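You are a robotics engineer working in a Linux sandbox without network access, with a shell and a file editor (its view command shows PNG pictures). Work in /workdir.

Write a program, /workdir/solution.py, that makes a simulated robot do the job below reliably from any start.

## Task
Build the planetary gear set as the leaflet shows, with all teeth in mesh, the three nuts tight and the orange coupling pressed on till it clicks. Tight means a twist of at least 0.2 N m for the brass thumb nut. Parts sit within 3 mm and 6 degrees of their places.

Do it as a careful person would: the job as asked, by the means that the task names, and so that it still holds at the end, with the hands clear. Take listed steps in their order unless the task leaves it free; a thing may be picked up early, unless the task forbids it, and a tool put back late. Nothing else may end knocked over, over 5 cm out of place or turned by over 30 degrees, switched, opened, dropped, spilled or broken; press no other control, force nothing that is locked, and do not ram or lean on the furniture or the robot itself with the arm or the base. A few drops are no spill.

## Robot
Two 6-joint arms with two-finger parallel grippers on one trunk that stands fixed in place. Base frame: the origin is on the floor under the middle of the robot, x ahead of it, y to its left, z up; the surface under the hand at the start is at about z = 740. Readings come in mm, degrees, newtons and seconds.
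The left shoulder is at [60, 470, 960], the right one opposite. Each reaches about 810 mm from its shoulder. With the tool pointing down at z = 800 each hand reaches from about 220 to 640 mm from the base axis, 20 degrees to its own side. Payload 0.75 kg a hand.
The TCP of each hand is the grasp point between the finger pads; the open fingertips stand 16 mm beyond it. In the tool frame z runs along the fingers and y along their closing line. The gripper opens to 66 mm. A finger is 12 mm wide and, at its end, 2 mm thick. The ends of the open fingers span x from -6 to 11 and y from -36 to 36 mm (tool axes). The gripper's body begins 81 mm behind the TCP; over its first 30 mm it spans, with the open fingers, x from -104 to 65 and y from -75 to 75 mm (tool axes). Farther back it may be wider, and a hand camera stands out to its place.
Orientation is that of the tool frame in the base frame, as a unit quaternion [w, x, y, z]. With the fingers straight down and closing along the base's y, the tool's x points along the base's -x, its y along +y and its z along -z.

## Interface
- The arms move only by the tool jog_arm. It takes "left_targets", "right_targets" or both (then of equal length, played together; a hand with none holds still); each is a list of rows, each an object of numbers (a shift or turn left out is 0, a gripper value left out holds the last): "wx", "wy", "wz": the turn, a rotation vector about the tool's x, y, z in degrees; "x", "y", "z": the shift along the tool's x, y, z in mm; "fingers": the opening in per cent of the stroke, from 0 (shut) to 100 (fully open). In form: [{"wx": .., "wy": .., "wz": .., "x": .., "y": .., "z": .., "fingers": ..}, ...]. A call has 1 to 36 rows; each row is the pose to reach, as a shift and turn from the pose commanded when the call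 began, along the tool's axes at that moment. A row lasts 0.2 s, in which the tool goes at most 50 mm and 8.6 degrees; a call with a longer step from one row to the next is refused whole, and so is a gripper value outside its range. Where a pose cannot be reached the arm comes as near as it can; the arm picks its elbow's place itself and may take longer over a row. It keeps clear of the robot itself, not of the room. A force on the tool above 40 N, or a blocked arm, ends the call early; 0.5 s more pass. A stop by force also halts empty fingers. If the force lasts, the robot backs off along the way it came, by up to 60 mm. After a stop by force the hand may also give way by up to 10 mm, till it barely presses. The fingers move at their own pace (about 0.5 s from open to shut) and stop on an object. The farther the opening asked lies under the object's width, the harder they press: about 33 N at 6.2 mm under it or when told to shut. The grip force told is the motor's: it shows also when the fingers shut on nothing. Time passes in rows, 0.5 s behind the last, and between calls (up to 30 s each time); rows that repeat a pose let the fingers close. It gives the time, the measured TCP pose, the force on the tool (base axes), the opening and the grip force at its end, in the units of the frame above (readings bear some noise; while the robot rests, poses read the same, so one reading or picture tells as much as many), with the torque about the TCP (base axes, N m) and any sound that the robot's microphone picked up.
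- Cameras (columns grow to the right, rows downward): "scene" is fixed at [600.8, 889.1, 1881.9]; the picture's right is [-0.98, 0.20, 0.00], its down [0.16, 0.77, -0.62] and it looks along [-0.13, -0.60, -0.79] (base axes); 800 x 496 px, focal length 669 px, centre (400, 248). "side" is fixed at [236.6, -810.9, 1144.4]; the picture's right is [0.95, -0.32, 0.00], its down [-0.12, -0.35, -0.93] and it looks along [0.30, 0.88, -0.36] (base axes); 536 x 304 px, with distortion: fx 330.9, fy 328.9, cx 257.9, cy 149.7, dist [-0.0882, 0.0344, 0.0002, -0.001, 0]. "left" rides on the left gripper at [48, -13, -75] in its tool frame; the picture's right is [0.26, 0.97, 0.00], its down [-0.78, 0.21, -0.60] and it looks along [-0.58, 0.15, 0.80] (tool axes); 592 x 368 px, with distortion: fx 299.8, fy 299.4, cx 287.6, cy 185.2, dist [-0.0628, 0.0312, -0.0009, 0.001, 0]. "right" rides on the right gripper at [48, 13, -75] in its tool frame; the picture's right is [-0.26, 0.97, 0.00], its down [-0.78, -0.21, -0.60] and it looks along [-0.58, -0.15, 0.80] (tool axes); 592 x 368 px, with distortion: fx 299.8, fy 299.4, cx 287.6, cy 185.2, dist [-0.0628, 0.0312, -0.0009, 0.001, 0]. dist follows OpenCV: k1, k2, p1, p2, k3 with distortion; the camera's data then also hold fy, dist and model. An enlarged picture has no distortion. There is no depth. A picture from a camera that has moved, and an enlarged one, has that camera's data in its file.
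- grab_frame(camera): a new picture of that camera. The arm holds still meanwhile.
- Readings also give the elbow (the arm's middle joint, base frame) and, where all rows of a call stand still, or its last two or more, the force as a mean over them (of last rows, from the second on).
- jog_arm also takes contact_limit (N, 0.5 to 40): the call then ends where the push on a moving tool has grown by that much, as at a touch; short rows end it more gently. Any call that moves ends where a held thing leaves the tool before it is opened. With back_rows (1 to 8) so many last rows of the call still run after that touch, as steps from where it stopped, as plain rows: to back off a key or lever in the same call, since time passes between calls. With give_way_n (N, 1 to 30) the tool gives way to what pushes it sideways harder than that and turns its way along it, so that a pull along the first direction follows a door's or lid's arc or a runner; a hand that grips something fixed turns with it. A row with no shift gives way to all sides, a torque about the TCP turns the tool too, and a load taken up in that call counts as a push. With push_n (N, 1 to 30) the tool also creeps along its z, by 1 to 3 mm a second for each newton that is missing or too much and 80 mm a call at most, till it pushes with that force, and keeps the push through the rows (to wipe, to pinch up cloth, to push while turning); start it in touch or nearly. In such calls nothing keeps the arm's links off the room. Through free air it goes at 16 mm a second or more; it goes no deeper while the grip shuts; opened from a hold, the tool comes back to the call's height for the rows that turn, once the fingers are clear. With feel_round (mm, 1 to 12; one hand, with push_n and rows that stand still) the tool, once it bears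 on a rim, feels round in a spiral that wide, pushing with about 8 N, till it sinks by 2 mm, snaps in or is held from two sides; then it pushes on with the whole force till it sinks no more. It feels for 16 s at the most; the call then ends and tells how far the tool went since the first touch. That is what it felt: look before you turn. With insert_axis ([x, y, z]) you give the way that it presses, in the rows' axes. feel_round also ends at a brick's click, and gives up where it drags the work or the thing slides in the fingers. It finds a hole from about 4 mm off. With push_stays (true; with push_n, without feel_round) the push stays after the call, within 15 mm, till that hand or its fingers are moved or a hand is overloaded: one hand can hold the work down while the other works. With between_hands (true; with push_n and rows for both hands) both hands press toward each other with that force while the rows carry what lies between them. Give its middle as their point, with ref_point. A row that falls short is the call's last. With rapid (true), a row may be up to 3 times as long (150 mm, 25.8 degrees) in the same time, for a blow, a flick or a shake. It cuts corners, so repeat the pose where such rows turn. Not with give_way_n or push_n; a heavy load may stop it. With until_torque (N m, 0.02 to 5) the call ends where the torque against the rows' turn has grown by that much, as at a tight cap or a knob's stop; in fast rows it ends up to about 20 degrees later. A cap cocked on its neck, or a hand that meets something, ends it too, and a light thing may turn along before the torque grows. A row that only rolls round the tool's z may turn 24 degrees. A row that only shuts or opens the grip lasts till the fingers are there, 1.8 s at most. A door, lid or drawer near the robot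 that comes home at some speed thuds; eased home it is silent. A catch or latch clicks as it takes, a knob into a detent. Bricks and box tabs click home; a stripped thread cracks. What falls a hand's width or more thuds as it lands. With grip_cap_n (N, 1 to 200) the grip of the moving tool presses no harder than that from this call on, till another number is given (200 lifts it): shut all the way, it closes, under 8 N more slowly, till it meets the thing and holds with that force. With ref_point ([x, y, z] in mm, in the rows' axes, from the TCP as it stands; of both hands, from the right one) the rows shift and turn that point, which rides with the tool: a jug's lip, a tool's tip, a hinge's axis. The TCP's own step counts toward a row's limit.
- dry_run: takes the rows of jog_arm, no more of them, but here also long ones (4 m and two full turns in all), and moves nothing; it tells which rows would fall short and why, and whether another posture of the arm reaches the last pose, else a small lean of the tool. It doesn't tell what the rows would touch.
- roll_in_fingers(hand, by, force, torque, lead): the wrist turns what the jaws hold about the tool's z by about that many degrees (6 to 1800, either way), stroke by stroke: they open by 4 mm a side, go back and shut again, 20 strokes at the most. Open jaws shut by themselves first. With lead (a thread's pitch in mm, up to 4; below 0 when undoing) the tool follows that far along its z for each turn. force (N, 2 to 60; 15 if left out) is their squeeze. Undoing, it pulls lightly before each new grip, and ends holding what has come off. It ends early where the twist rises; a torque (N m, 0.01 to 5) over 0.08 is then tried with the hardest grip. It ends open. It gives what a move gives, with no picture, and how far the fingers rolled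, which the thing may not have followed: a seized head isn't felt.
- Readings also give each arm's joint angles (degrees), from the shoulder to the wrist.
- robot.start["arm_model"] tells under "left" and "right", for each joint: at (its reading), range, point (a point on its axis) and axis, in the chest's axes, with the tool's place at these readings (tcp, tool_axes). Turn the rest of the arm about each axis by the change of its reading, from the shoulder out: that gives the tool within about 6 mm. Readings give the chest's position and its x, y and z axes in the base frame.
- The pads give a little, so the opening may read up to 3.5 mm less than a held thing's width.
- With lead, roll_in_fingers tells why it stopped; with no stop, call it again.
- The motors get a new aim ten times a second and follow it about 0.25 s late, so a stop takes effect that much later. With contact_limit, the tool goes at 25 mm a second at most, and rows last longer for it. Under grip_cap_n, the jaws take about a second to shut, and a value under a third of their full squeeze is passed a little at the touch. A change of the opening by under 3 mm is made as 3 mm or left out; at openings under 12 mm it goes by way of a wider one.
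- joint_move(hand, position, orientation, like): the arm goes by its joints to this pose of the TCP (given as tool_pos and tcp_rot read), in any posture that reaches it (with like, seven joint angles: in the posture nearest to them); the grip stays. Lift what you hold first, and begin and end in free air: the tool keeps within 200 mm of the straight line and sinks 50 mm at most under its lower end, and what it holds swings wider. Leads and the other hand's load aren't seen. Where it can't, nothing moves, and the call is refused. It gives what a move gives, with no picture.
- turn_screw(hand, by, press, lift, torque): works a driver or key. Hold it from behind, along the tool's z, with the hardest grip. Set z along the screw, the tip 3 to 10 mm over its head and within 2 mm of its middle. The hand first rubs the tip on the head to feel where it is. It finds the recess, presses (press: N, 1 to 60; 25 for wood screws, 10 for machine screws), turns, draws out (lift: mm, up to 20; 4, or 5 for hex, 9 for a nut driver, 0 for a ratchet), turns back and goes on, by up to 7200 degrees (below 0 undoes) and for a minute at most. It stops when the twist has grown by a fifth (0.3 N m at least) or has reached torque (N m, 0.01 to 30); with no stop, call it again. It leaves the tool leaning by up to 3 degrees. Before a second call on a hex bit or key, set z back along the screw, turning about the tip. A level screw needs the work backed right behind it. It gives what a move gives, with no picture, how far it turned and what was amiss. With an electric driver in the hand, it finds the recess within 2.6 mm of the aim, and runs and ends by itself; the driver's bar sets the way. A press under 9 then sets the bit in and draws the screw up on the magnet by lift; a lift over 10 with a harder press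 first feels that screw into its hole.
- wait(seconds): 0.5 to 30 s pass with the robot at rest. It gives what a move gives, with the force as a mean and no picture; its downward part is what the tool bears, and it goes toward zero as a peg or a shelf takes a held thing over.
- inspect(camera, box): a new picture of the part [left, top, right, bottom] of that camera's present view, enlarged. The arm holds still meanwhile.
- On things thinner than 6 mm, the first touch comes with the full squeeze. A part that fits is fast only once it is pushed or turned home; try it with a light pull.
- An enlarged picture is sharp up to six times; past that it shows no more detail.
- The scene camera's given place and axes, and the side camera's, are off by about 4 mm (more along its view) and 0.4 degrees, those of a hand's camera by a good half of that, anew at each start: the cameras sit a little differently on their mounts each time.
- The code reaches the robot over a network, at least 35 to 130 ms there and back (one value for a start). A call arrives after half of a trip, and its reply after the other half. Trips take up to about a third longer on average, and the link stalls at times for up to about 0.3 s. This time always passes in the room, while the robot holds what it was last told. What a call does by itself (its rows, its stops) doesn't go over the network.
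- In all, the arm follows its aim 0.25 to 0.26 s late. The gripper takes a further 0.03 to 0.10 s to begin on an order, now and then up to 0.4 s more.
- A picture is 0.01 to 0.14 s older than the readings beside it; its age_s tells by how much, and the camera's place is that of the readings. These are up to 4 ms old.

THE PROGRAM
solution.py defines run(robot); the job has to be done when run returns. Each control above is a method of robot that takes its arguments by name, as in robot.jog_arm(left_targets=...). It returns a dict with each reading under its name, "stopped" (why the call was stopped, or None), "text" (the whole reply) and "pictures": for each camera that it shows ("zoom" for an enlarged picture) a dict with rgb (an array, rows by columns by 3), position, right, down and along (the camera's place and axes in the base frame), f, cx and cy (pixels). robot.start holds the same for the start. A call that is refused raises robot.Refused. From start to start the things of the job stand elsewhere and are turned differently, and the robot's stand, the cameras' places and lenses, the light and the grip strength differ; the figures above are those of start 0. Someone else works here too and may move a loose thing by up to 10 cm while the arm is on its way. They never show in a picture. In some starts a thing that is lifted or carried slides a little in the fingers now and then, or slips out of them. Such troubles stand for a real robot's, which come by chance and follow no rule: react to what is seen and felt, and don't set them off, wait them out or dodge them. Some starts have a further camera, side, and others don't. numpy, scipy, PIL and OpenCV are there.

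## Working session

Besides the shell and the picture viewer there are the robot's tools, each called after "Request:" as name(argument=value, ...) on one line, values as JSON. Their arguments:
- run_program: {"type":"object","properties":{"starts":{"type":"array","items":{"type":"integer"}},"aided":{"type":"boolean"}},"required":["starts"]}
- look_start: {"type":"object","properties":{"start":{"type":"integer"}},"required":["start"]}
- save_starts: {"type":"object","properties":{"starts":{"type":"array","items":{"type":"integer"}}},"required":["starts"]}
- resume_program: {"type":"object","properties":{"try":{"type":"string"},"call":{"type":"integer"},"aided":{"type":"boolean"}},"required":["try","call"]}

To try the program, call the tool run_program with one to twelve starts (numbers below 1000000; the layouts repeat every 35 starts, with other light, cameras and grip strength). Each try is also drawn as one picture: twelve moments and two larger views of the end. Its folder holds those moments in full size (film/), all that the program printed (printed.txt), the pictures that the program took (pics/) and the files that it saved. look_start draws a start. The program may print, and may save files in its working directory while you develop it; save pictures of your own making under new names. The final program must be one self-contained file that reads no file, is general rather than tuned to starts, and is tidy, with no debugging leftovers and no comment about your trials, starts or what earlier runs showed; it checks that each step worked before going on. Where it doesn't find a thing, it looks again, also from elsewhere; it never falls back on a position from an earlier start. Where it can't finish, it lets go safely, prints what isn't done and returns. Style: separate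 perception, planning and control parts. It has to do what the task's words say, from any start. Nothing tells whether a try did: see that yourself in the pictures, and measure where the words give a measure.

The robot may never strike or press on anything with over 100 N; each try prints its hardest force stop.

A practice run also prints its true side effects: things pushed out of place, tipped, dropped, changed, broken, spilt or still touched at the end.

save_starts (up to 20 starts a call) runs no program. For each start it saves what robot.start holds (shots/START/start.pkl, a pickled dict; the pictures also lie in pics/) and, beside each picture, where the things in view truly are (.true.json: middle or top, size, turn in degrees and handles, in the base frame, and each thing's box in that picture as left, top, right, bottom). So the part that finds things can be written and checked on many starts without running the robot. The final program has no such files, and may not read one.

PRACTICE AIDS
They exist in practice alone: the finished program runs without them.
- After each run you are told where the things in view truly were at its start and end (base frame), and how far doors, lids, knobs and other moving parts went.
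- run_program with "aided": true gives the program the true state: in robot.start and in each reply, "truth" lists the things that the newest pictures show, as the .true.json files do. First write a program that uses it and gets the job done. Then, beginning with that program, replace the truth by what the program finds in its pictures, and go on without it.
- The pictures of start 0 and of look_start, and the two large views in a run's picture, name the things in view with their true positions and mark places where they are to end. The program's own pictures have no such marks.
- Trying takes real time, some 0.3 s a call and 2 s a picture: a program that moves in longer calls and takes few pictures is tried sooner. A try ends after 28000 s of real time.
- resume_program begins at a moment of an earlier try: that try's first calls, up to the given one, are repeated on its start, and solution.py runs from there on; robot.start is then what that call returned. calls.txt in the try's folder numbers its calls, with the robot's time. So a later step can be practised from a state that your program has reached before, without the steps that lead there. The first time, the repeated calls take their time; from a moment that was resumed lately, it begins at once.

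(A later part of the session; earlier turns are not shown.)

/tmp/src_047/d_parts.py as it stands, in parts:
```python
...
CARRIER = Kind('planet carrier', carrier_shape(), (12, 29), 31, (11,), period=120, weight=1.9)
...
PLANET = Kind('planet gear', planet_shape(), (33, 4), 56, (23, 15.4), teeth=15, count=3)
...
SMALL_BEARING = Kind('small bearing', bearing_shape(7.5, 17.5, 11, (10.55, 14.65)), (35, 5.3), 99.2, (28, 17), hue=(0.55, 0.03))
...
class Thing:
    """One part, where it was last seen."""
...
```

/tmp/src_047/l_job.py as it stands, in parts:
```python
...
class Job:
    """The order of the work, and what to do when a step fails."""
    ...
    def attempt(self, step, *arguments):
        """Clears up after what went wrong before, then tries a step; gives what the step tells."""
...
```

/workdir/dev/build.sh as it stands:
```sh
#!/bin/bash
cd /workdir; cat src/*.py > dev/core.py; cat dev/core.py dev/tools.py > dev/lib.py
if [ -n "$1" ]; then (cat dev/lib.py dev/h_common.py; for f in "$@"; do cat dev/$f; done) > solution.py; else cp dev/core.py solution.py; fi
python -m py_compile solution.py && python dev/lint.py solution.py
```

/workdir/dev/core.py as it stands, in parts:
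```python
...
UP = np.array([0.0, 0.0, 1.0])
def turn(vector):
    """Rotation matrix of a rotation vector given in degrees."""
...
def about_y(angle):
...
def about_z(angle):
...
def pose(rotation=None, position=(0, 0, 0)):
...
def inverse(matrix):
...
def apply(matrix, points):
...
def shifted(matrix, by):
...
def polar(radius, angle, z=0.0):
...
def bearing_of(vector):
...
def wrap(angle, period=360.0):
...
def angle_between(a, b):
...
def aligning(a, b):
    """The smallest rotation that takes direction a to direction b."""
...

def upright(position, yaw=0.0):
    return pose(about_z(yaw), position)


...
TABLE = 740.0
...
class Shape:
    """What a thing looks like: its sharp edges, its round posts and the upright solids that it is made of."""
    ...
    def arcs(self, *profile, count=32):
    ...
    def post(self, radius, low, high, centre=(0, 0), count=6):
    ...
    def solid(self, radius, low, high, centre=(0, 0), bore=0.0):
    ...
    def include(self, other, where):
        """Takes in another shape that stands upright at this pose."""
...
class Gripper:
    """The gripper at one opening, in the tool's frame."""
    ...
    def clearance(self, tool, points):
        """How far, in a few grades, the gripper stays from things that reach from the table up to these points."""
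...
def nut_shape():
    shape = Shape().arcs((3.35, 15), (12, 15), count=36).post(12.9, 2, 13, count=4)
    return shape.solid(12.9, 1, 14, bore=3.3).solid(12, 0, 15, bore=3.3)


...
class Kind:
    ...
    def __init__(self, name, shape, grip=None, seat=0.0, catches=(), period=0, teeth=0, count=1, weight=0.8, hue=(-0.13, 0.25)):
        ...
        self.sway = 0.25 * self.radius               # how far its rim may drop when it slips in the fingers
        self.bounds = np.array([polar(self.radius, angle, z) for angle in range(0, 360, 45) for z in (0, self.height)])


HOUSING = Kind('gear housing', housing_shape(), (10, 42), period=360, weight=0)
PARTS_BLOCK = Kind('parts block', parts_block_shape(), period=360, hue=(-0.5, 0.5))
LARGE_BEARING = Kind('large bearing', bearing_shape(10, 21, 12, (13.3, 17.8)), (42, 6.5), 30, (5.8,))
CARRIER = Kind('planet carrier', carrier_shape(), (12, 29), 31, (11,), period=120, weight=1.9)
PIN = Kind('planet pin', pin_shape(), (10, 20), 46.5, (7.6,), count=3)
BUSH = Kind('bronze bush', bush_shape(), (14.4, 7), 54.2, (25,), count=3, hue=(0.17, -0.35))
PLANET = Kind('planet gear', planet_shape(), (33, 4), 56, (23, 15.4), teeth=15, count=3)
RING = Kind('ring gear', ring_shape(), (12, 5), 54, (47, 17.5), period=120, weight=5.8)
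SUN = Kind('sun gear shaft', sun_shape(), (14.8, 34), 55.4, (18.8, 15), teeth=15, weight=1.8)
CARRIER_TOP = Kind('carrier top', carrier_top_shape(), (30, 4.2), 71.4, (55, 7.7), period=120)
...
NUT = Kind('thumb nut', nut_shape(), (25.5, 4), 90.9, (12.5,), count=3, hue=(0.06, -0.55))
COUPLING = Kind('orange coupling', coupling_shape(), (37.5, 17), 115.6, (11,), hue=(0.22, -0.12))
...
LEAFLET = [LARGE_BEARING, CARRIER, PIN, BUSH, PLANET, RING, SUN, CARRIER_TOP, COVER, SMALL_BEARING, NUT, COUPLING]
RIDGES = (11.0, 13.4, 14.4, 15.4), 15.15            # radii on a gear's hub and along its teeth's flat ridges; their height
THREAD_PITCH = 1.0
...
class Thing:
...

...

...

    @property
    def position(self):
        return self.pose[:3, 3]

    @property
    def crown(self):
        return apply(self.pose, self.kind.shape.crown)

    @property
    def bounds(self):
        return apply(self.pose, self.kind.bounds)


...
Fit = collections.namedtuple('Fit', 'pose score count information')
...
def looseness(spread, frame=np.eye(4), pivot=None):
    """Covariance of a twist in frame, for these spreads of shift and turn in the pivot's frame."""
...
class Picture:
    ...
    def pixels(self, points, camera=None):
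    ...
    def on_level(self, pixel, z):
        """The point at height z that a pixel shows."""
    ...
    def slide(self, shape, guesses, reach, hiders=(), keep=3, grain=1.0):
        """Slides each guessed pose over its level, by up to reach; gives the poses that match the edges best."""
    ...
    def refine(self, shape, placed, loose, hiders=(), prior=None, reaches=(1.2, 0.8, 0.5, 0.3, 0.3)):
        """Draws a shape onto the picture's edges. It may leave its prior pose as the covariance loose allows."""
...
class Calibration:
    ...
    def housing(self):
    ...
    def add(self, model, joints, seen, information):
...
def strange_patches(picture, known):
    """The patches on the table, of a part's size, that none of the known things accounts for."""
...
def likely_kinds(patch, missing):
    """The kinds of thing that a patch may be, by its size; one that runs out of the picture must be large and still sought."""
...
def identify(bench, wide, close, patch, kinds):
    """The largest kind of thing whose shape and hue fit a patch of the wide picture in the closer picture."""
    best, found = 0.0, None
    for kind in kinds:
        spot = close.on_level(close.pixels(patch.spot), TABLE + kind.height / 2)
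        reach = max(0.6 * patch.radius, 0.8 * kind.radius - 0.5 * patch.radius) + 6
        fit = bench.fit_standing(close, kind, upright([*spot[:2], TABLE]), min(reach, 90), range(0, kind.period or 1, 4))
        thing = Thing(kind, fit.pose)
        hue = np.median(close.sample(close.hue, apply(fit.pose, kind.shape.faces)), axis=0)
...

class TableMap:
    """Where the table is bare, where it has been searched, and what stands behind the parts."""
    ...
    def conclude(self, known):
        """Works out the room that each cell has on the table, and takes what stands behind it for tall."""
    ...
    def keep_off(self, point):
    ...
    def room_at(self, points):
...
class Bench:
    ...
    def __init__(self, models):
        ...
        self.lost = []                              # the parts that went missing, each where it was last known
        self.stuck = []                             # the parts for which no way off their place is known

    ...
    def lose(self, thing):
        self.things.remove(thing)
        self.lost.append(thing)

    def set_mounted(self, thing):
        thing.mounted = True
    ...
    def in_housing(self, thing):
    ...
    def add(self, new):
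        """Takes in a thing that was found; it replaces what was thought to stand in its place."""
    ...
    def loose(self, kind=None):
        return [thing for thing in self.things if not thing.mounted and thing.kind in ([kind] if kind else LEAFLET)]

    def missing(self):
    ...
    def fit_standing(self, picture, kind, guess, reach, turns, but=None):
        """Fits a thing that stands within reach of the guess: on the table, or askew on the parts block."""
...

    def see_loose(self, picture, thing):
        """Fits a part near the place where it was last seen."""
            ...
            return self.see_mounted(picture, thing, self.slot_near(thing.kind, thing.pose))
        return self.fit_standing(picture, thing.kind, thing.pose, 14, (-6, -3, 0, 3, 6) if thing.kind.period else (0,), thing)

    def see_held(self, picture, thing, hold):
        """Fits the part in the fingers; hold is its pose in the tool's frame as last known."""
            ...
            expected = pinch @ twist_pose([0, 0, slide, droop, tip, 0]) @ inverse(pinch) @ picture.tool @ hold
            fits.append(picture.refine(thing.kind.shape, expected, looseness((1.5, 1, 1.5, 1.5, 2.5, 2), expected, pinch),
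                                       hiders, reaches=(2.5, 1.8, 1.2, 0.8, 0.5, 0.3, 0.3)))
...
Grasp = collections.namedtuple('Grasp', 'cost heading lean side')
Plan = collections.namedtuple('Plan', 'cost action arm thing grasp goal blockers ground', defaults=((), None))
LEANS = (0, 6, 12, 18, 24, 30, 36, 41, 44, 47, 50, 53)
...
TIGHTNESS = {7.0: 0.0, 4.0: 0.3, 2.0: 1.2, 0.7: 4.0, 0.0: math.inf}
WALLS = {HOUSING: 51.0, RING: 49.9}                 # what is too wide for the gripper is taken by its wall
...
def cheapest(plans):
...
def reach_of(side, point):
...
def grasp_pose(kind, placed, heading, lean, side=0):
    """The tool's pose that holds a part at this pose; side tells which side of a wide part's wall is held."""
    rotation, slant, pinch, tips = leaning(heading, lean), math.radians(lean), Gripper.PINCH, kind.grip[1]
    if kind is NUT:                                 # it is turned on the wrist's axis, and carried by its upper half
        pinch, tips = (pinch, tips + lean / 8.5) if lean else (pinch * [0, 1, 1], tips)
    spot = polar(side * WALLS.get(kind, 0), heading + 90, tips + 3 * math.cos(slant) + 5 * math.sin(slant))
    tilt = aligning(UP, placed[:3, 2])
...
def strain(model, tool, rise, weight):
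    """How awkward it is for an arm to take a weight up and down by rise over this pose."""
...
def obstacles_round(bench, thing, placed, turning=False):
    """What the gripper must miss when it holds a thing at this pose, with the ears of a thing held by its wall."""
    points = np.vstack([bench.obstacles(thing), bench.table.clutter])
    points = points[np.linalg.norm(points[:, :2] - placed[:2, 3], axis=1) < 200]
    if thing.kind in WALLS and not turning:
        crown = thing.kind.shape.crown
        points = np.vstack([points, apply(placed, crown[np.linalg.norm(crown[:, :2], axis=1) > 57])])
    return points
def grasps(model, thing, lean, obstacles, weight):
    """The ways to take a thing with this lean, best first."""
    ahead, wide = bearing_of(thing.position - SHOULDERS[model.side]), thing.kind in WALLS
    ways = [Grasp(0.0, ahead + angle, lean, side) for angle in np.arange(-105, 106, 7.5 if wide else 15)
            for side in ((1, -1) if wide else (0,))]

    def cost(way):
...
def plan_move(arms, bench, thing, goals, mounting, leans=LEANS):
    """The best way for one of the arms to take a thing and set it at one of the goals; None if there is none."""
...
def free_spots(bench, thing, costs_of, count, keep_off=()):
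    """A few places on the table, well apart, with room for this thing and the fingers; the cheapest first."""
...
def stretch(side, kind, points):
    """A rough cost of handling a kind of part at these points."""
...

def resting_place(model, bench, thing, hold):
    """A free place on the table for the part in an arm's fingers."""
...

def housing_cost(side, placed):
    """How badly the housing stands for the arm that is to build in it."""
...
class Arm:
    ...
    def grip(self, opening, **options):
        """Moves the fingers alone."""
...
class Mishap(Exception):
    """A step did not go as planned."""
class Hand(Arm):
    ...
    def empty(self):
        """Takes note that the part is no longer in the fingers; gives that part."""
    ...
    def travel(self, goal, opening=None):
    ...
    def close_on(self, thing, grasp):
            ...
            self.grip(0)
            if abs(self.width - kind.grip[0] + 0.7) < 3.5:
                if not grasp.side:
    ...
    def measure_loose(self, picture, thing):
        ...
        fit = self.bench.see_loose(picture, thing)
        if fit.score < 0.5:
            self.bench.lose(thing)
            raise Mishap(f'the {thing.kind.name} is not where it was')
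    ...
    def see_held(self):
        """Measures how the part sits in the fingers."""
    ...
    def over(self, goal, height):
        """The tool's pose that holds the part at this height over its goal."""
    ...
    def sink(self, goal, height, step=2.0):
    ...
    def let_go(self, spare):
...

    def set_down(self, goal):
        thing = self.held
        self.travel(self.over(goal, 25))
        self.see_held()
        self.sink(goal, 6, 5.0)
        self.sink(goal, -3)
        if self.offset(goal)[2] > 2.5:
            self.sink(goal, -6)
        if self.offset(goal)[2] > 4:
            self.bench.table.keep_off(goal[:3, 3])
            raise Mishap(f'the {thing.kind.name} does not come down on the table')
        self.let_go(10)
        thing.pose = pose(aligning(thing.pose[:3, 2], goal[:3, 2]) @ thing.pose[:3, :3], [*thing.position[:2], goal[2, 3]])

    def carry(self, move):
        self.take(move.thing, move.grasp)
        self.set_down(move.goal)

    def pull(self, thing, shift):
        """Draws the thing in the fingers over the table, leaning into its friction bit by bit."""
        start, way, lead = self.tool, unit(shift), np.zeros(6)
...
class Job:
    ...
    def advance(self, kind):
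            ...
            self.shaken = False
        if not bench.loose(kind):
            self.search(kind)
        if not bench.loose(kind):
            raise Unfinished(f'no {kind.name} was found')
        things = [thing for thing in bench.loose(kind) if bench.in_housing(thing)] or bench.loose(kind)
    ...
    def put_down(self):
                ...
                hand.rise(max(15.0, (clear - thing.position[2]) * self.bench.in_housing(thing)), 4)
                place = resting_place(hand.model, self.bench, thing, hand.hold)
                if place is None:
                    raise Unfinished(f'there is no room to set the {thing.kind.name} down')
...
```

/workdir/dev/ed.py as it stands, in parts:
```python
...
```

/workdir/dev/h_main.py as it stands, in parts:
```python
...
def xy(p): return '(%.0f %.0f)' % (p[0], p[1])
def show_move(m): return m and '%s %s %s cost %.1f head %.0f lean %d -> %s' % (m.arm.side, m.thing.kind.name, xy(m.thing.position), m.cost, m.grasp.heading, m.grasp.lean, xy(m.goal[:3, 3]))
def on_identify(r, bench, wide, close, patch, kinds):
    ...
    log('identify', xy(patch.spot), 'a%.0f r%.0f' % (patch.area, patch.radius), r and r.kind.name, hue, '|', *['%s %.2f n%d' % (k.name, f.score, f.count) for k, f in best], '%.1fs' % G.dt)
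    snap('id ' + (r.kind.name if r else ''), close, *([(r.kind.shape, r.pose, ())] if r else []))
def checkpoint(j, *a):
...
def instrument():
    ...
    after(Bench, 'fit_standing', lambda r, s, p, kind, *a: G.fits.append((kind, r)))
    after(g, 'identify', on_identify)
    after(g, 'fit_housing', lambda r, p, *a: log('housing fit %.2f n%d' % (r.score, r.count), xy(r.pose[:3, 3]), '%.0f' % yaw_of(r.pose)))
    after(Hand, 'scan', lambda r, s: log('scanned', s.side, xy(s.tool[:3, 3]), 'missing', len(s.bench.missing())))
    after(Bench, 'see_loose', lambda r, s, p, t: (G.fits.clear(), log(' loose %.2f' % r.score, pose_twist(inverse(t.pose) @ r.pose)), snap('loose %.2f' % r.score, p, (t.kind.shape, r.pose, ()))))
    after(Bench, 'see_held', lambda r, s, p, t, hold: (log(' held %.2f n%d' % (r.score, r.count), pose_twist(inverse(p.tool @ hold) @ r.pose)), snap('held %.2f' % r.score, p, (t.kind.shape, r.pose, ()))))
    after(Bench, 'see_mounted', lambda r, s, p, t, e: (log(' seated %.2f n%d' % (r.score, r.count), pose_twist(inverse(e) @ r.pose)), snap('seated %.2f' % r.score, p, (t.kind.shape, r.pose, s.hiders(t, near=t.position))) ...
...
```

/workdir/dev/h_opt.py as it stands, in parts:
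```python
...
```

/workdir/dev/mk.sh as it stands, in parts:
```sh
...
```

```bash
cd /workdir/dev; python - <<'E'
from ed import *
sub('src/a_geometry.py', '''def upright(position''', '''def tilt_of(matrix):
    return angle_between(UP, matrix[:3, 2])


def upright(position''')
sub('src/d_parts.py', '''    shape = Shape().arcs((3.35, 15), (12, 15), count=36).post(12.9, 2, 13, count=4)
    return shape.solid(12.9, 1, 14, bore=3.3).solid(12, 0, 15, bore=3.3)''',
'''    shape = Shape().arcs((3.35, 15), (12, 15), count=36).post(12.9, 6, 13.5, count=4)
    return shape.solid(12.9, 6, 14, bore=3.3).solid(12, 5, 15, bore=3.3).solid(8.5, 0, 5, bore=3.3)''')
sub('src/d_parts.py', '''        self.bounds = np.array([polar(self.radius, angle, z) for angle in range(0, 360, 45) for z in (0, self.height)])
''', '''        self.bounds = np.array([polar(self.radius, angle, z) for angle in range(0, 360, 45) for z in (0, self.height)])
        self.whole_shape, self.rests = shape, []

    def may_topple(self, tilts, underside):
        """Tells the tilts at which such a part comes to rest after a fall, and the edges that then show besides."""
        self.whole_shape, self.rests = underside.include(self.shape, pose()), [about_y(tilt) @ about_z(60) for tilt in tilts]

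    def resting(self, rotation, spot):
        """The pose of such a part that touches the table, turned like this, with its middle over a spot."""
        lowest = (np.vstack(self.shape.hulls) @ rotation[2]).min()
        return pose(rotation, [*(spot - rotation[:, 2] * self.height / 2)[:2], TABLE - lowest])
''')
sub('src/d_parts.py', '''RIDGES = ''', '''CARRIER.may_topple((33.7,), Shape())
PIN.may_topple((90,), Shape().arcs((3.55, 0), count=24))
BUSH.may_topple((104, 180), Shape().arcs((11, 0), (5.35, 0)))
SUN.may_topple((102,), Shape())
NUT.may_topple((50, 90, 180), Shape().arcs((3.8, 0), (8.5, 0), (12, 5)))
COUPLING.may_topple((65.5, 90, 180), Shape().arcs((11, 0), (11, 17)).post(11, 2, 15))
TOPPLED = 27.0                                      # the tilt beyond which a part no longer stands on its foot
RIDGES = ''')
sub('src/d_parts.py', '''    @property
    def crown(self):
        return apply(self.pose, self.kind.shape.crown)''', '''    @property
    def toppled(self):
        return tilt_of(self.pose) > TOPPLED

    @property
    def shape(self):
        return self.kind.whole_shape if self.toppled else self.kind.shape

    @property
    def crown(self):
        return apply(self.pose, self.kind.shape.crown)''')
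# perception
sub('src/g_find.py', '''    for kind in kinds:
        spot = close.on_level(close.pixels(patch.spot), TABLE + kind.height / 2)
        reach = max(0.6 * patch.radius, 0.8 * kind.radius - 0.5 * patch.radius) + 6
        fit = bench.fit_standing(close, kind, upright([*spot[:2], TABLE]), min(reach, 90), range(0, kind.period or 1, 4))
''', '''    fallen = [kind for kind in kinds if kind.rests and kind in bench.fallen and kind in bench.missing()]
    for kind, toppled in [(kind, False) for kind in kinds] + [(kind, True) for kind in fallen]:
        spot = close.on_level(close.pixels(patch.spot), TABLE + (10 if toppled else kind.height / 2))
        reach = min(max(0.6 * patch.radius, 0.8 * kind.radius - 0.5 * patch.radius) + 6, 90)
        if toppled:
            fit = bench.fit_toppled(close, kind, kind.rests, spot, reach, range(0, 360, 8))
        else:
            fit = bench.fit_standing(close, kind, upright([*spot[:2], TABLE]), reach, range(0, kind.period or 1, 4))
''')
sub('src/h_bench.py', '''        self.stuck = []   ''', '''        self.fallen = set()                         # the kinds of which a part has gone missing, and so may have toppled
        self.stuck = []   ''')
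sub('src/h_bench.py', '''        self.lost.append(thing)
''', '''        self.lost.append(thing)
        self.fallen.add(thing.kind)
''')
sub('src/h_bench.py', '''    def see_loose(self''', '''    def fit_toppled(self, picture, kind, rests, spot, reach, turns, but=None):
        """Fits a part that lies on the table in one of these ways, within reach of a spot."""
        hiders, fits = self.hiders(but, near=spot), [Fit(upright(spot), 0.0, 0, np.zeros((6, 6)))]
        for rest in rests:
            guesses = [kind.resting(about_z(angle) @ rest, spot) for angle in turns]
            for start in picture.slide(kind.whole_shape, guesses, reach, hiders, keep=4, grain=1.5):
                loose = looseness((5, 5, 0.5, 1, 1, 8), start, upright(start[:3, 3]))
                fits.append(picture.refine(kind.whole_shape, start, loose, hiders, reaches=(2.5, 1.8, 1.2, 0.8, 0.5, 0.3, 0.3)))
        return max(fits, key=merit_of)

    def see_loose(self''')
sub('src/h_bench.py', '''        return self.fit_standing(picture, thing.kind, thing.pose, 14''', '''        if thing.toppled:
            return self.fit_toppled(picture, thing.kind, [thing.pose[:3, :3]], thing.bounds.mean(0), 14, (-12, -6, 0, 6, 12), thing)
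        return self.fit_standing(picture, thing.kind, thing.pose, 14''')
sub('src/h_bench.py', '''            fits.append(picture.refine(thing.kind.shape, expected, looseness((1.5''', '''            fits.append(picture.refine(thing.shape, expected, looseness((1.5''')
sub('src/h_bench.py', '''        return [thing for thing in self.things if not thing.mounted and thing.kind in ([kind] if kind else LEAFLET)]
''', '''        kinds, toppled = [kind] if kind else LEAFLET, self.toppled()
        return [thing for thing in self.things if not thing.mounted and thing.kind in kinds and thing not in toppled]

    def toppled(self):
        return [thing for thing in self.things if thing.toppled and not self.in_housing(thing)]
''')
# planning
sub('src/i_plan.py', '''    if kind is NUT:                                 # it is turned''', '''    droop = 3 * math.cos(slant) + 5 * math.sin(slant)                  # of the fingertips' corner under the pinch
    if tilt_of(placed) > TOPPLED:
        spot = np.maximum(apply(placed, UP * (tips + 5.5)), [-math.inf, -math.inf, TABLE + 1.5 + droop])
        return pose(rotation, spot - rotation @ pinch)
    if kind is NUT:                                 # it is turned''')
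sub('src/i_plan.py', '''tips + 3 * math.cos(slant) + 5 * math.sin(slant))''', '''tips + droop)''')
sub('src/i_plan.py', '''    """What the gripper must miss when it holds a thing at this pose, with the ears of a thing held by its wall."""''',
'''    """What the gripper must miss when it holds a thing at this pose, with what stands out on that thing itself."""''')
sub('src/i_plan.py', '''    if thing.kind in WALLS and not turning:
        crown = thing.kind.shape.crown
        points = np.vstack([points, apply(placed, crown[np.linalg.norm(crown[:, :2], axis=1) > 57])])''',
'''    if (thing.kind in WALLS or thing.toppled) and not turning:
        crown, held = thing.kind.shape.crown, WALLS.get(thing.kind, 0) + thing.kind.grip[0] / 2
        points = np.vstack([points, apply(placed, crown[np.linalg.norm(crown[:, :2], axis=1) > held + 1 + 4 * thing.toppled])])''')
sub('src/i_plan.py', '''    ways = [Grasp(0.0, ahead + angle, lean, side) for angle in np.arange(-105, 106, 7.5 if wide else 15)
            for side in ((1, -1) if wide else (0,))]
''', '''    angles = np.arange(-105, 106, 7.5 if wide else 15)
    if TOPPLED < tilt_of(thing.pose) < 170:         # the fingers must close across its axis
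        angles = wrap(bearing_of(thing.pose[:3, 2]) - ahead + np.array([0, 180]))
    ways = [Grasp(0.0, ahead + angle, lean, side) for angle in angles for side in ((1, -1) if wide else (0,))]
''')
cut('src/i_plan.py', 'def resting_place(', 'def housing_cost', '''def resting_place(model, bench, thing, hold, rotation):
    """A free place on the table, and its cost, for the part in an arm's fingers; it is to rest there tilted like this."""
    def costs_of(spots):
        return stretch(model.side, thing.kind, spots) + np.linalg.norm(spots - thing.position, axis=1) / 200

    def cost(placed):
        tool = placed @ inverse(hold)
        total = strain(model, tool, 25, thing.kind.weight) + costs_of(placed[None, :3, 3])[0]
        if total < math.inf:
            total += TIGHTNESS[Gripper(thing.kind.grip[0] + 10).clearance(tool, obstacles_round(bench, thing, placed, turning=True))]
        if tilt_of(placed) > 60:                    # it has yet to be turned up from there
            total += min(strain(model, grasp_pose(thing.kind, placed, bearing_of(-placed[:3, 2]), 47), 20, thing.kind.weight), 20)
        return total

    places = [thing.kind.resting(about_z(yaw) @ rotation, spot) for spot in free_spots(bench, thing, costs_of, 8) for yaw in range(0, 360, 15)]
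    return min(((cost(place), place) for place in places), key=lambda choice: choice[0], default=(math.inf, None))


def plan_righting(arms, bench, thing):
    """The best way to turn a toppled part up by a quarter turn at most, or else to lay it where that can be done."""
    obstacles, tilt, plans = obstacles_round(bench, thing, thing.pose), tilt_of(thing.pose), []
    for arm, lean in itertools.product(arms, LEANS):
        for take, way in itertools.product(grasps(arm.model, thing, lean, obstacles, thing.kind.weight)[:2], (1, -1, 0)):
            swing = way * min(tilt, 90.0)
            rotation = turn(polar(swing, take.heading + 90)) @ thing.pose[:3, :3]
            cost = take.cost + tilt_of(rotation) / 4
            if abs(lean - swing) < 55 and tilt_of(rotation) < tilt + 1 and cost < min((plan.cost for plan in plans), default=math.inf):
                hold = inverse(grasp_pose(thing.kind, thing.pose, *take[1:])) @ thing.pose
                extra, goal = resting_place(arm.model, bench, thing, hold, rotation)
                plans.append(Plan(cost + extra, 'carry', arm, thing, take, goal))
    return cheapest(plans)


''')
# control
sub('src/k_hand.py', '''            if abs(self.width - kind.grip[0] + 0.7) < 3.5:''', '''            if -4.2 < self.width - kind.grip[0] < (9 if thing.toppled else 2.8):''')
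sub('src/k_hand.py', '''        if fit.score < 0.5:
            self.bench.lose(thing)''', '''        if fit.score < (0.4 if thing.toppled else 0.5):
            self.bench.lose(thing)''')
cut('src/k_hand.py', '    def set_down(self', '    def pull(self', '''    def set_down(self, goal):
        def gap():
            return (self.tool @ self.hold - goal)[2, 3]

        thing, toppled = self.held, self.held.toppled
        self.travel(self.over(goal, 25))
        self.see_held()
        self.sink(goal, 6, 5.0)
        self.sink(goal, -3)
        if gap() > 2.5:
            self.sink(goal, -6)
        if gap() > 4:
            self.bench.table.keep_off(goal[:3, 3])
            raise Mishap(f'the {thing.kind.name} does not come down on the table')
        self.let_go(10)
        thing.pose = pose(aligning(thing.pose[:3, 2], goal[:3, 2]) @ thing.pose[:3, :3], [*thing.position[:2], goal[2, 3]])
        if toppled:                                 # it settles by itself, and has to be looked for
            self.bench.lose(thing)

''' + '''    def carry(self, move):
        self.take(move.thing, move.grasp)
        self.set_down(move.goal)

''')
# job
sub('src/l_job.py', '''        if not bench.loose(kind):
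            self.search(kind)
''', '''        if kind in bench.missing() and not bench.loose(kind):
            self.search(kind)
        if plan := cheapest(plan_righting(self.hands, bench, thing) for thing in bench.toppled()):
            return self.perform(plan)
''')
sub('src/l_job.py', '''            raise Unfinished(f'no {kind.name} was found')''', '''            raise Unfinished(f'no {kind.name} was found standing')''')
sub('src/l_job.py', '''                place = resting_place(hand.model, self.bench, thing, hand.hold)
                if place is None:''', '''                choices = [resting_place(hand.model, self.bench, thing, hand.hold, rotation) for rotation in (np.eye(3), thing.pose[:3, :3])]
                cost, place = choices[choices[0][0] == math.inf]
                if cost == math.inf:''')
E
cd ..; dev/build.sh; cat dev/h_state.py; grep -n "resting_place\|\.loose(" dev/core.py | wc -l
```

```text
KINDS = {k.name: k for k in LEAFLET + [HOUSING, PARTS_BLOCK]}
def dump_job(j, n):
    b = j.bench
    hands = [{k: (b.things.index(v) if k == 'held' and v else v) for k, v in h.__dict__.items() if k not in ('robot', 'model', 'bench', 'partner', 'reply') and not callable(v)} for h in j.hands]
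    return dict(n=n, t=j.hands[0].reply['t'], hands=hands, builder=j.builder and j.builder.side, errors=[h.model.errors for h in j.hands], things=[dict(t.__dict__, kind=t.kind.name) for t in b.things],
                places=b.calibration.places, sightings=b.calibration.sightings, table=dict(b.table.__dict__, dismissed=[]), lost=[])
def load_job(j, st):
    b = j.bench; b.things = []
    for d in st['things']:
        t = Thing(None, None); t.__dict__.update(d); t.kind = KINDS[d['kind']]; b.things.append(t)
    b.housing = next(t for t in b.things if t.kind is HOUSING); b.calibration.places, b.calibration.sightings = st['places'], st['sightings']; b.table.__dict__.update(st['table']); b.lost = []
    for h, d, e in zip(j.hands, st['hands'], st['errors']):
        h.__dict__.update(d); h.model.adopt(e); h.held = None if d['held'] is None else b.things[d['held']]
        if h.side == st['builder']: j.builder = h
def map_image(b, scale=3):
    T = b.table; m = np.dstack([(T.votes > 0) * 60 + (T.room > 0) * 60, (T.room > 0) * 110, T.seen * 70]).astype(np.uint8); m[T.index(T.clutter)] = 200
    m = np.ascontiguousarray(cv2.resize(m[::-1, ::-1], None, fx=scale, fy=scale, interpolation=cv2.INTER_NEAREST))
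    for t in b.things:
        for p in t.crown: cv2.circle(m, map_px(p, scale), 1, (0, 255, 0) if t.mounted else (255, 0, 255), -1)
    for t in b.things: cv2.putText(m, t.kind.name.split()[-1][:4], map_px(t.position, scale), 0, 0.4, (255, 255, 255), 1)
    return m
def map_px(p, scale=3):
    c = TableMap.CELLS; return (int((c[-1, -1, 1] + 2.5 - p[1]) / 5 * scale), int((c[-1, -1, 0] + 2.5 - p[0]) / 5 * scale))
10
```

```bash
cd /workdir/dev; python - <<'E'
from ed import *
sub('src/l_job.py', '''                choices = [resting_place(hand.model, self.bench, thing, hand.hold, rotation) for rotation in (np.eye(3), thing.pose[:3, :3])]
                cost, place = choices[choices[0][0] == math.inf]
                if cost == math.inf:''', '''                cost, place = resting_place(hand.model, self.bench, thing, hand.hold, np.eye(3))
                if cost == math.inf and thing.toppled:
                    cost, place = resting_place(hand.model, self.bench, thing, hand.hold, thing.pose[:3, :3])
                if place is None:''')
sub('src/d_parts.py', "@ rotation[2]).min()", "@ rotation[2]).min(initial=0.0)")
sub('dev/h_main.py', "    after(g, 'identify', on_identify)", "    after(Bench, 'fit_toppled', lambda r, s, p, kind, *a: G.fits.append((type('K', (), dict(name='TOPPLED%.0f %s' % (tilt_of(r.pose), kind.name))), r)))\n    after(g, 'identify', on_identify)")
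sub('dev/h_main.py', "*([(r.kind.shape, r.pose, ())] if r else [])", "*([(r.shape, r.pose, ())] if r else [])")
sub('dev/h_main.py', "snap('loose %.2f' % r.score, p, (t.kind.shape,", "snap('loose %.2f' % r.score, p, (t.shape,")
sub('dev/h_main.py', "snap('held %.2f' % r.score, p, (t.kind.shape,", "snap('held %.2f' % r.score, p, (t.shape,")
sub('dev/h_main.py', "m.grasp.lean, xy(m.goal[:3, 3]))", "m.grasp.lean, xy(m.goal[:3, 3]) + (' tilt %.0f>%.0f' % (tilt_of(m.thing.pose), tilt_of(m.goal)) if m.thing.toppled else ''))")
E
cat > h_topple.py <<'E'
def topple_build(self):
    self.attempt(self.set_up); bench = self.bench
    k = int(os.getcwd().split('start')[-1]); rng = np.random.default_rng(k)
    kinds = [PIN, BUSH, SUN, NUT, COUPLING, CARRIER]; kinds = kinds[k % 6:] + kinds[:k % 6] + [[PLANET, SMALL_BEARING, NUT][k % 3]]
    def drop(kind):
        plans = []
        for thing in bench.loose(kind):
            for arm in self.hands:
                spots = free_spots(bench, thing, lambda s: (np.abs(reach_of(arm.side, s) - 450) / 80) ** 2 - np.minimum(bench.table.room_at(s), 130) / 30, 2)
                plans.append(plan_move([arm], bench, thing, [upright(s) for s in spots], False, LEANS[6:] if kind not in (CARRIER, SUN) and rng.random() < 0.7 else LEANS) if spots else None)
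        plan = cheapest(plans)
        if not plan: return log('TEST no plan', kind.name)
        hand, thing = plan.arm, plan.thing; hand.take(thing, plan.grasp); best = None
        want = 45 if kind is CARRIER else rng.choice([70, 95, 130])
        for _ in range(600):
            tool = pose(leaning(rng.uniform(-180, 180), rng.uniform(-85, 60)), plan.goal[:3, 3])
            low = min(apply(tool, Gripper.UNDERSIDE)[:, 2].min() - 25, apply(tool @ hand.hold, kind.bounds)[:, 2].min() - 30)
            tool = shifted(tool, UP * (TABLE - low)); c = abs(tilt_of(tool @ hand.hold) - want) / 10 + strain(hand.model, tool, 20, 0)
            if c < (best[0] if best else math.inf) and Gripper(66).clearance(tool, np.vstack([bench.obstacles(thing), bench.table.clutter])) >= 7: best = c, tool
        if not best: return log('TEST no pose', kind.name)
        hand.travel(best[1]); log('TEST drop', kind.name, 'tilt %.0f height %.0f' % (tilt_of(hand.tool @ hand.hold), hand.tool[2, 3] - TABLE), xy(hand.tool[:3, 3]))
        hand.empty(); hand.grip(66); bench.lose(thing); return True
    def right():
        checkpoint(self)
        if bench.toppled():
            plan = cheapest(plan_righting(self.hands, bench, t) for t in bench.toppled())
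            if plan: return self.perform(plan)
        log('TEST result missing', [x.name for x in bench.missing()], 'toppled', [(t.kind.name, round(tilt_of(t.pose))) for t in bench.toppled()]); return True
    for kind in kinds:
        if self.attempt(drop, kind): any(self.attempt(right) for _ in range(7))
        for t in bench.toppled(): t.pose = upright([*t.position[:2], TABLE])
Job.build = topple_build
E
cd ..; cat > dev/t_nut2.py <<'E'
from ph import *
import time
run='047_start94'; j=state(run,771); b=j.bench
nut=b.loose(NUT)[0]; b.lose(nut)
for w,c in ((770,771),(775,776),(781,782),(814,815),(825,826)):
    wide,close=picture(j,run,w),picture(j,run,c)
    p=min(strange_patches(wide,b.things),key=lambda p:np.linalg.norm(p.spot[:2]-[364,43])); t0=time.time()
    t=identify(b,wide,close,p,likely_kinds(p,b.missing())); print(t and (t.kind.name,tilt_of(t.pose),t.position.round(1)), b.fit_toppled(close,NUT,NUT.rests,p.spot,20,range(0,360,8))[1:3],time.time()-t0)
b.add(t)
for c in (773,779): print(b.see_loose(picture(j,run,c),t)[1:3])
for i in range(3):
    t0=time.time(); m=plan_righting(j.hands,b,t); print(m.arm.side,m.cost,m.grasp,m.goal[:3,3].round(),tilt_of(m.goal),time.time()-t0); t.pose=m.goal
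    if not t.toppled: break
rng=np.random.default_rng(0); b.things.remove(t)
for kind in (PIN,BUSH,SUN,NUT,COUPLING,CARRIER):
  for rest in kind.rests:
    for rep in range(3):
        spot=TableMap.CELLS[b.table.room>60]; spot=spot[np.linalg.norm(spot-b.housing.position,axis=1)>150]; spot=spot[rng.integers(len(spot))]
        t=Thing(kind,kind.resting(about_z(rng.uniform(0,360))@rest,spot)); b.things.append(t); out=[]; t0=time.time(); first=tilt_of(t.pose)
        for i in range(5):
            m=plan_righting(j.hands,b,t)
            if not m: out.append('NONE'); break
            out.append('%s l%d c%.0f>%.0f'%(m.arm.side[0],m.grasp.lean,m.cost,tilt_of(m.goal))); t.pose=m.goal
            if not t.toppled: break
            r=min(kind.rests,key=lambda r:abs(tilt_of(r)-tilt_of(t.pose))); t.pose=kind.resting(about_z(bearing_of(t.pose[:3,2]))@r,t.bounds.mean(0))
        print(kind.name,'%.0f'%first,spot[:2],out,'%.0fs'%(time.time()-t0),flush=True); b.things.remove(t)
E
dev/build.sh; cd dev; OMP_NUM_THREADS=1 python t_nut2.py
```

```text
('thumb nut', 179.91251312607773, array([364.8,  41.5, 755. ])) (0.872852055713092, 118) 1.3126881122589111
('thumb nut', 179.94063143987034, array([364.6,  41.3, 754.9])) (0.8243654068755809, 115) 1.2895007133483887
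('thumb nut', 179.8493814945272, array([364.7,  41.2, 755. ])) (0.8586019111122597, 115) 1.4144001007080078
('thumb nut', 179.96269904520025, array([364.7,  41.4, 754.9])) (0.8308606788214375, 115) 1.382775068283081
('thumb nut', 179.85661243660573, array([364.9,  40.6, 755. ])) (0.6817228837625537, 110) 1.3994321823120117
(0.7002582271292714, 112)
(0.6850456753570645, 112)
right 36.125169490736134 Grasp(cost=np.float64(9.879389058028211), heading=np.float64(119.15574544628444), lean=50, side=0) [314.  24. 753.] 90.08220494036507 14.585817098617554
right 10.276758188097773 Grasp(cost=np.float64(9.277885399183134), heading=np.float64(149.0382620407056), lean=50, side=0) [310. -40. 740.] 0.08220494036086816 7.341076135635376
planet pin 90 [645. 410.] ['l l44 c9>0'] 3s
planet pin 90 [ 555. -370.] ['r l24 c33>90', 'r l0 c28>90', 'r l0 c28>90', 'r l0 c28>90', 'r l0 c28>90'] 10s
planet pin 90 [ 325. -455.] ['r l44 c11>0'] 3s
bronze bush 104 [300. 200.] ['l l12 c35>104', 'l l0 c32>104', 'l l47 c15>14'] 12s
bronze bush 104 [495. 540.] ['l l47 c15>14'] 2s
bronze bush 104 [540. 295.] ['NONE'] 0s
bronze bush 180 [520. 370.] ['l l6 c54>180', 'l l50 c39>90', 'l l0 c32>104', 'l l47 c15>14'] 21s
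bronze bush 180 [725. 405.] ['l l50 c36>90', 'l l47 c14>14'] 6s
bronze bush 180 [450. 355.] ['l l50 c39>90', 'l l0 c33>104', 'l l47 c15>14'] 17s
sun gear shaft 102 [650. 420.] ['l l0 c34>102', 'l l36 c11>12'] 3s
sun gear shaft 102 [ 645. -270.] ['r l24 c41>102', 'r l12 c35>102', 'r l41 c12>12'] 3s
sun gear shaft 102 [360. 450.] ['l l0 c31>102', 'l l41 c13>12'] 3s
thumb nut 50 [325. -95.] ['l l12 c3>0'] 1s
thumb nut 50 [410. 490.] ['l l0 c5>0'] 0s
thumb nut 50 [295. -95.] ['r l12 c2>0'] 1s
thumb nut 90 [340. 405.] ['l l0 c29>90', 'l l50 c12>0'] 6s
thumb nut 90 [ 395. -195.] ['r l50 c11>0'] 2s
thumb nut 90 [ 545. -175.] ['r l0 c27>90', 'r l0 c28>90', 'r l50 c11>0'] 4s
thumb nut 180 [620.  75.] ['l l30 c54>180', 'r l50 c36>90', 'r l50 c10>0'] 16s
thumb nut 180 [ 785. -185.] ['NONE'] 0s
thumb nut 180 [ 640. -145.] ['r l50 c36>90', 'r l50 c10>0'] 5s
orange coupling 66 [ 575. -300.] ['r l0 c21>66', 'r l24 c6>0'] 4s
orange coupling 66 [ 530. -215.] ['r l24 c5>0'] 1s
orange coupling 66 [585. 410.] ['l l24 c9>0'] 2s
orange coupling 90 [ 465. -455.] ['r l47 c11>0'] 2s
orange coupling 90 [ 490. -175.] ['r l0 c28>90', 'r l47 c10>0'] 4s
orange coupling 90 [ 510. -250.] ['r l0 c26>90', 'r l47 c9>0'] 2s
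orange coupling 180 [435. 340.] ['l l47 c38>90', 'l l0 c29>90', 'l l44 c12>0'] 17s
orange coupling 180 [585. 270.] ['NONE'] 0s
orange coupling 180 [535.  25.] ['r l47 c34>90', 'r l47 c9>0'] 6s
planet carrier 34 [ 425. -340.] ['r l0 c3>0'] 1s
planet carrier 34 [ 680. -270.] ['NONE'] 0s
planet carrier 34 [ 315. -410.] ['r l0 c2>0'] 0s
```

```bash
cd /workdir/dev; python - <<'E'
from ed import *
sub('src/i_plan.py', '''        total = strain(model, tool, 25, thing.kind.weight) + costs_of(placed[None, :3, 3])[0]
        if total < math.inf:
            total += TIGHTNESS[Gripper(thing.kind.grip[0] + 10).clearance(tool, obstacles_round(bench, thing, placed, turning=True))]
        if tilt_of(placed) > 60:                    # it has yet to be turned up from there
            total += min(strain(model, grasp_pose(thing.kind, placed, bearing_of(-placed[:3, 2]), 47), 20, thing.kind.weight), 20)
        return total
''', '''        total = strain(model, tool, 25, kind.weight) + costs_of(placed[None, :3, 3])[0]
        if total == math.inf:
            return total
        obstacles = obstacles_round(bench, thing, placed, turning=True)
        if tilt_of(placed) > 60:                    # it has yet to be turned up from there
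            total += min(grasp_cost(model, kind, placed, Grasp(0.0, bearing_of(-placed[:3, 2]), 47, 0), 20, 20, obstacles, kind.weight), 20)
        return total + TIGHTNESS[Gripper(kind.grip[0] + 10).clearance(tool, obstacles)]
''')
sub('src/i_plan.py', '''    places = [thing.kind.resting(about_z(yaw) @ rotation, spot) for spot in free_spots(bench, thing, costs_of, 8) for yaw in range(0, 360, 15)]''',
'''    kind, spots = thing.kind, free_spots(bench, thing, costs_of, 10)
    places = [kind.resting(about_z(yaw) @ rotation, spot) for spot in spots for yaw in range(0, 360, 15)]''')
E
../dev/build.sh; cat > t_r.py <<'E'
from ph import *
import time,sys
rng=np.random.default_rng(1)
for k in map(int,sys.argv[1:]):
  j=Job(Fake(k,None)); load_job(j,pickle.load(gzip.open(f'/workdir/st/{k}.pkl'))); b=j.bench; b.table.conclude(b.things)
  for kind,rest in ((PIN,0),(PIN,0),(BUSH,0),(SUN,0),(NUT,2),(CARRIER,0)):
        rest=kind.rests[rest]
        spot=TableMap.CELLS[b.table.room>60]; spot=spot[cKDTree(b.obstacles()[:,:2]).query(spot[:,:2])[0]>kind.height/2+12]; spot=spot[np.minimum(reach_of('left',spot),reach_of('right',spot))<640]; spot=spot[rng.integers(len(spot))]
        t=Thing(kind,kind.resting(about_z(rng.uniform(0,360))@rest,spot)); b.things.append(t); out=[]; t0=time.time(); first=tilt_of(t.pose)
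        for i in range(5):
            m=plan_righting(j.hands,b,t)
            if not m: out.append('NONE'); break
            out.append('%s l%d c%.0f>%.0f'%(m.arm.side[0],m.grasp.lean,m.cost,tilt_of(m.goal))); t.pose=m.goal
            if not t.toppled: break
            r=min(kind.rests,key=lambda r:abs(tilt_of(r)-tilt_of(t.pose))); t.pose=kind.resting(about_z(bearing_of(t.pose[:3,2]))@r,t.bounds.mean(0))
        print(k,kind.name,'%.0f'%first,spot[:2],out,'%.0fs'%(time.time()-t0),flush=True); b.things.remove(t)
E
export OMP_NUM_THREADS=1; python t_r.py 1 5 9 > /tmp/a.txt & python t_r.py 14 20 27 > /tmp/b.txt; wait; cat /tmp/a.txt /tmp/b.txt
```

```text
1 planet pin 90 [450. -20.] ['r l6 c30>90', 'r l44 c10>0'] 12s
1 planet pin 90 [460. 440.] ['l l0 c29>90', 'l l44 c10>0'] 12s
1 bronze bush 104 [ 575. -290.] ['r l47 c14>14'] 3s
1 sun gear shaft 102 [665. 450.] ['l l36 c12>12'] 2s
1 thumb nut 180 [375.  25.] ['r l50 c37>90', 'r l50 c11>0'] 15s
1 planet carrier 34 [575. 555.] ['l l0 c1>0'] 0s
5 planet pin 90 [315.  90.] ['r l44 c10>0'] 6s
5 planet pin 90 [ 300. -175.] ['r l0 c28>90', 'r l44 c9>0'] 9s
5 bronze bush 104 [ 565. -295.] ['r l47 c18>14'] 6s
5 sun gear shaft 102 [ 375. -560.] ['r l41 c13>12'] 2s
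5 thumb nut 180 [325. 525.] ['l l50 c41>90', 'l l50 c11>0'] 9s
5 planet carrier 34 [ 410. -390.] ['r l0 c1>0'] 0s
9 planet pin 90 [ 570. -175.] ['r l0 c30>90', 'r l44 c9>0'] 5s
9 planet pin 90 [360. 620.] ['l l44 c12>0'] 4s
9 bronze bush 104 [315. 580.] ['l l0 c32>104', 'l l47 c15>14'] 6s
9 sun gear shaft 102 [415. 385.] ['l l0 c31>102', 'l l41 c12>12'] 7s
9 thumb nut 180 [500. 665.] ['l l50 c38>90', 'l l50 c11>0'] 12s
9 planet carrier 34 [590. 375.] ['l l0 c1>0'] 1s
14 planet pin 90 [430. 415.] ['l l0 c29>90', 'l l44 c10>0'] 7s
14 planet pin 90 [440. 215.] ['l l0 c31>90', 'l l44 c11>0'] 11s
14 bronze bush 104 [ 555. -240.] ['r l0 c32>104', 'r l47 c15>14'] 10s
14 sun gear shaft 102 [650. 455.] ['l l6 c32>102', 'l l36 c11>12'] 5s
14 thumb nut 180 [ 375. -410.] ['r l50 c40>90', 'r l50 c11>0'] 9s
14 planet carrier 34 [ 550. -440.] ['r l12 c2>0'] 0s
20 planet pin 90 [ 325. -305.] ['r l44 c11>0'] 3s
20 planet pin 90 [305. 265.] ['l l0 c29>90', 'l l44 c10>0'] 9s
20 bronze bush 104 [ 590. -295.] ['r l24 c38>104', 'r l47 c15>14'] 6s
20 sun gear shaft 102 [395. 530.] ['l l41 c12>12'] 4s
20 thumb nut 180 [335. 320.] ['l l0 c50>180', 'l l50 c39>90', 'l l50 c11>0'] 23s
20 planet carrier 34 [425. 635.] ['l l0 c1>0'] 0s
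27 planet pin 90 [ 640. -365.] ['r l0 c29>90', 'r l44 c9>0'] 7s
27 planet pin 90 [ 410. -360.] ['r l44 c10>0'] 6s
27 bronze bush 104 [ 365. -270.] ['r l0 c32>104', 'r l47 c15>14'] 11s
27 sun gear shaft 102 [435. 460.] ['l l0 c31>102', 'l l41 c13>12'] 5s
27 thumb nut 180 [560. 470.] ['l l50 c37>90', 'l l50 c11>0'] 10s
27 planet carrier 34 [ 675. -325.] ['r l18 c4>0'] 1s
```

```bash
cd /workdir; LIMIT=2700 MOST=30 dev/mk.sh None None h_topple.py
```

```text
(no output)
```

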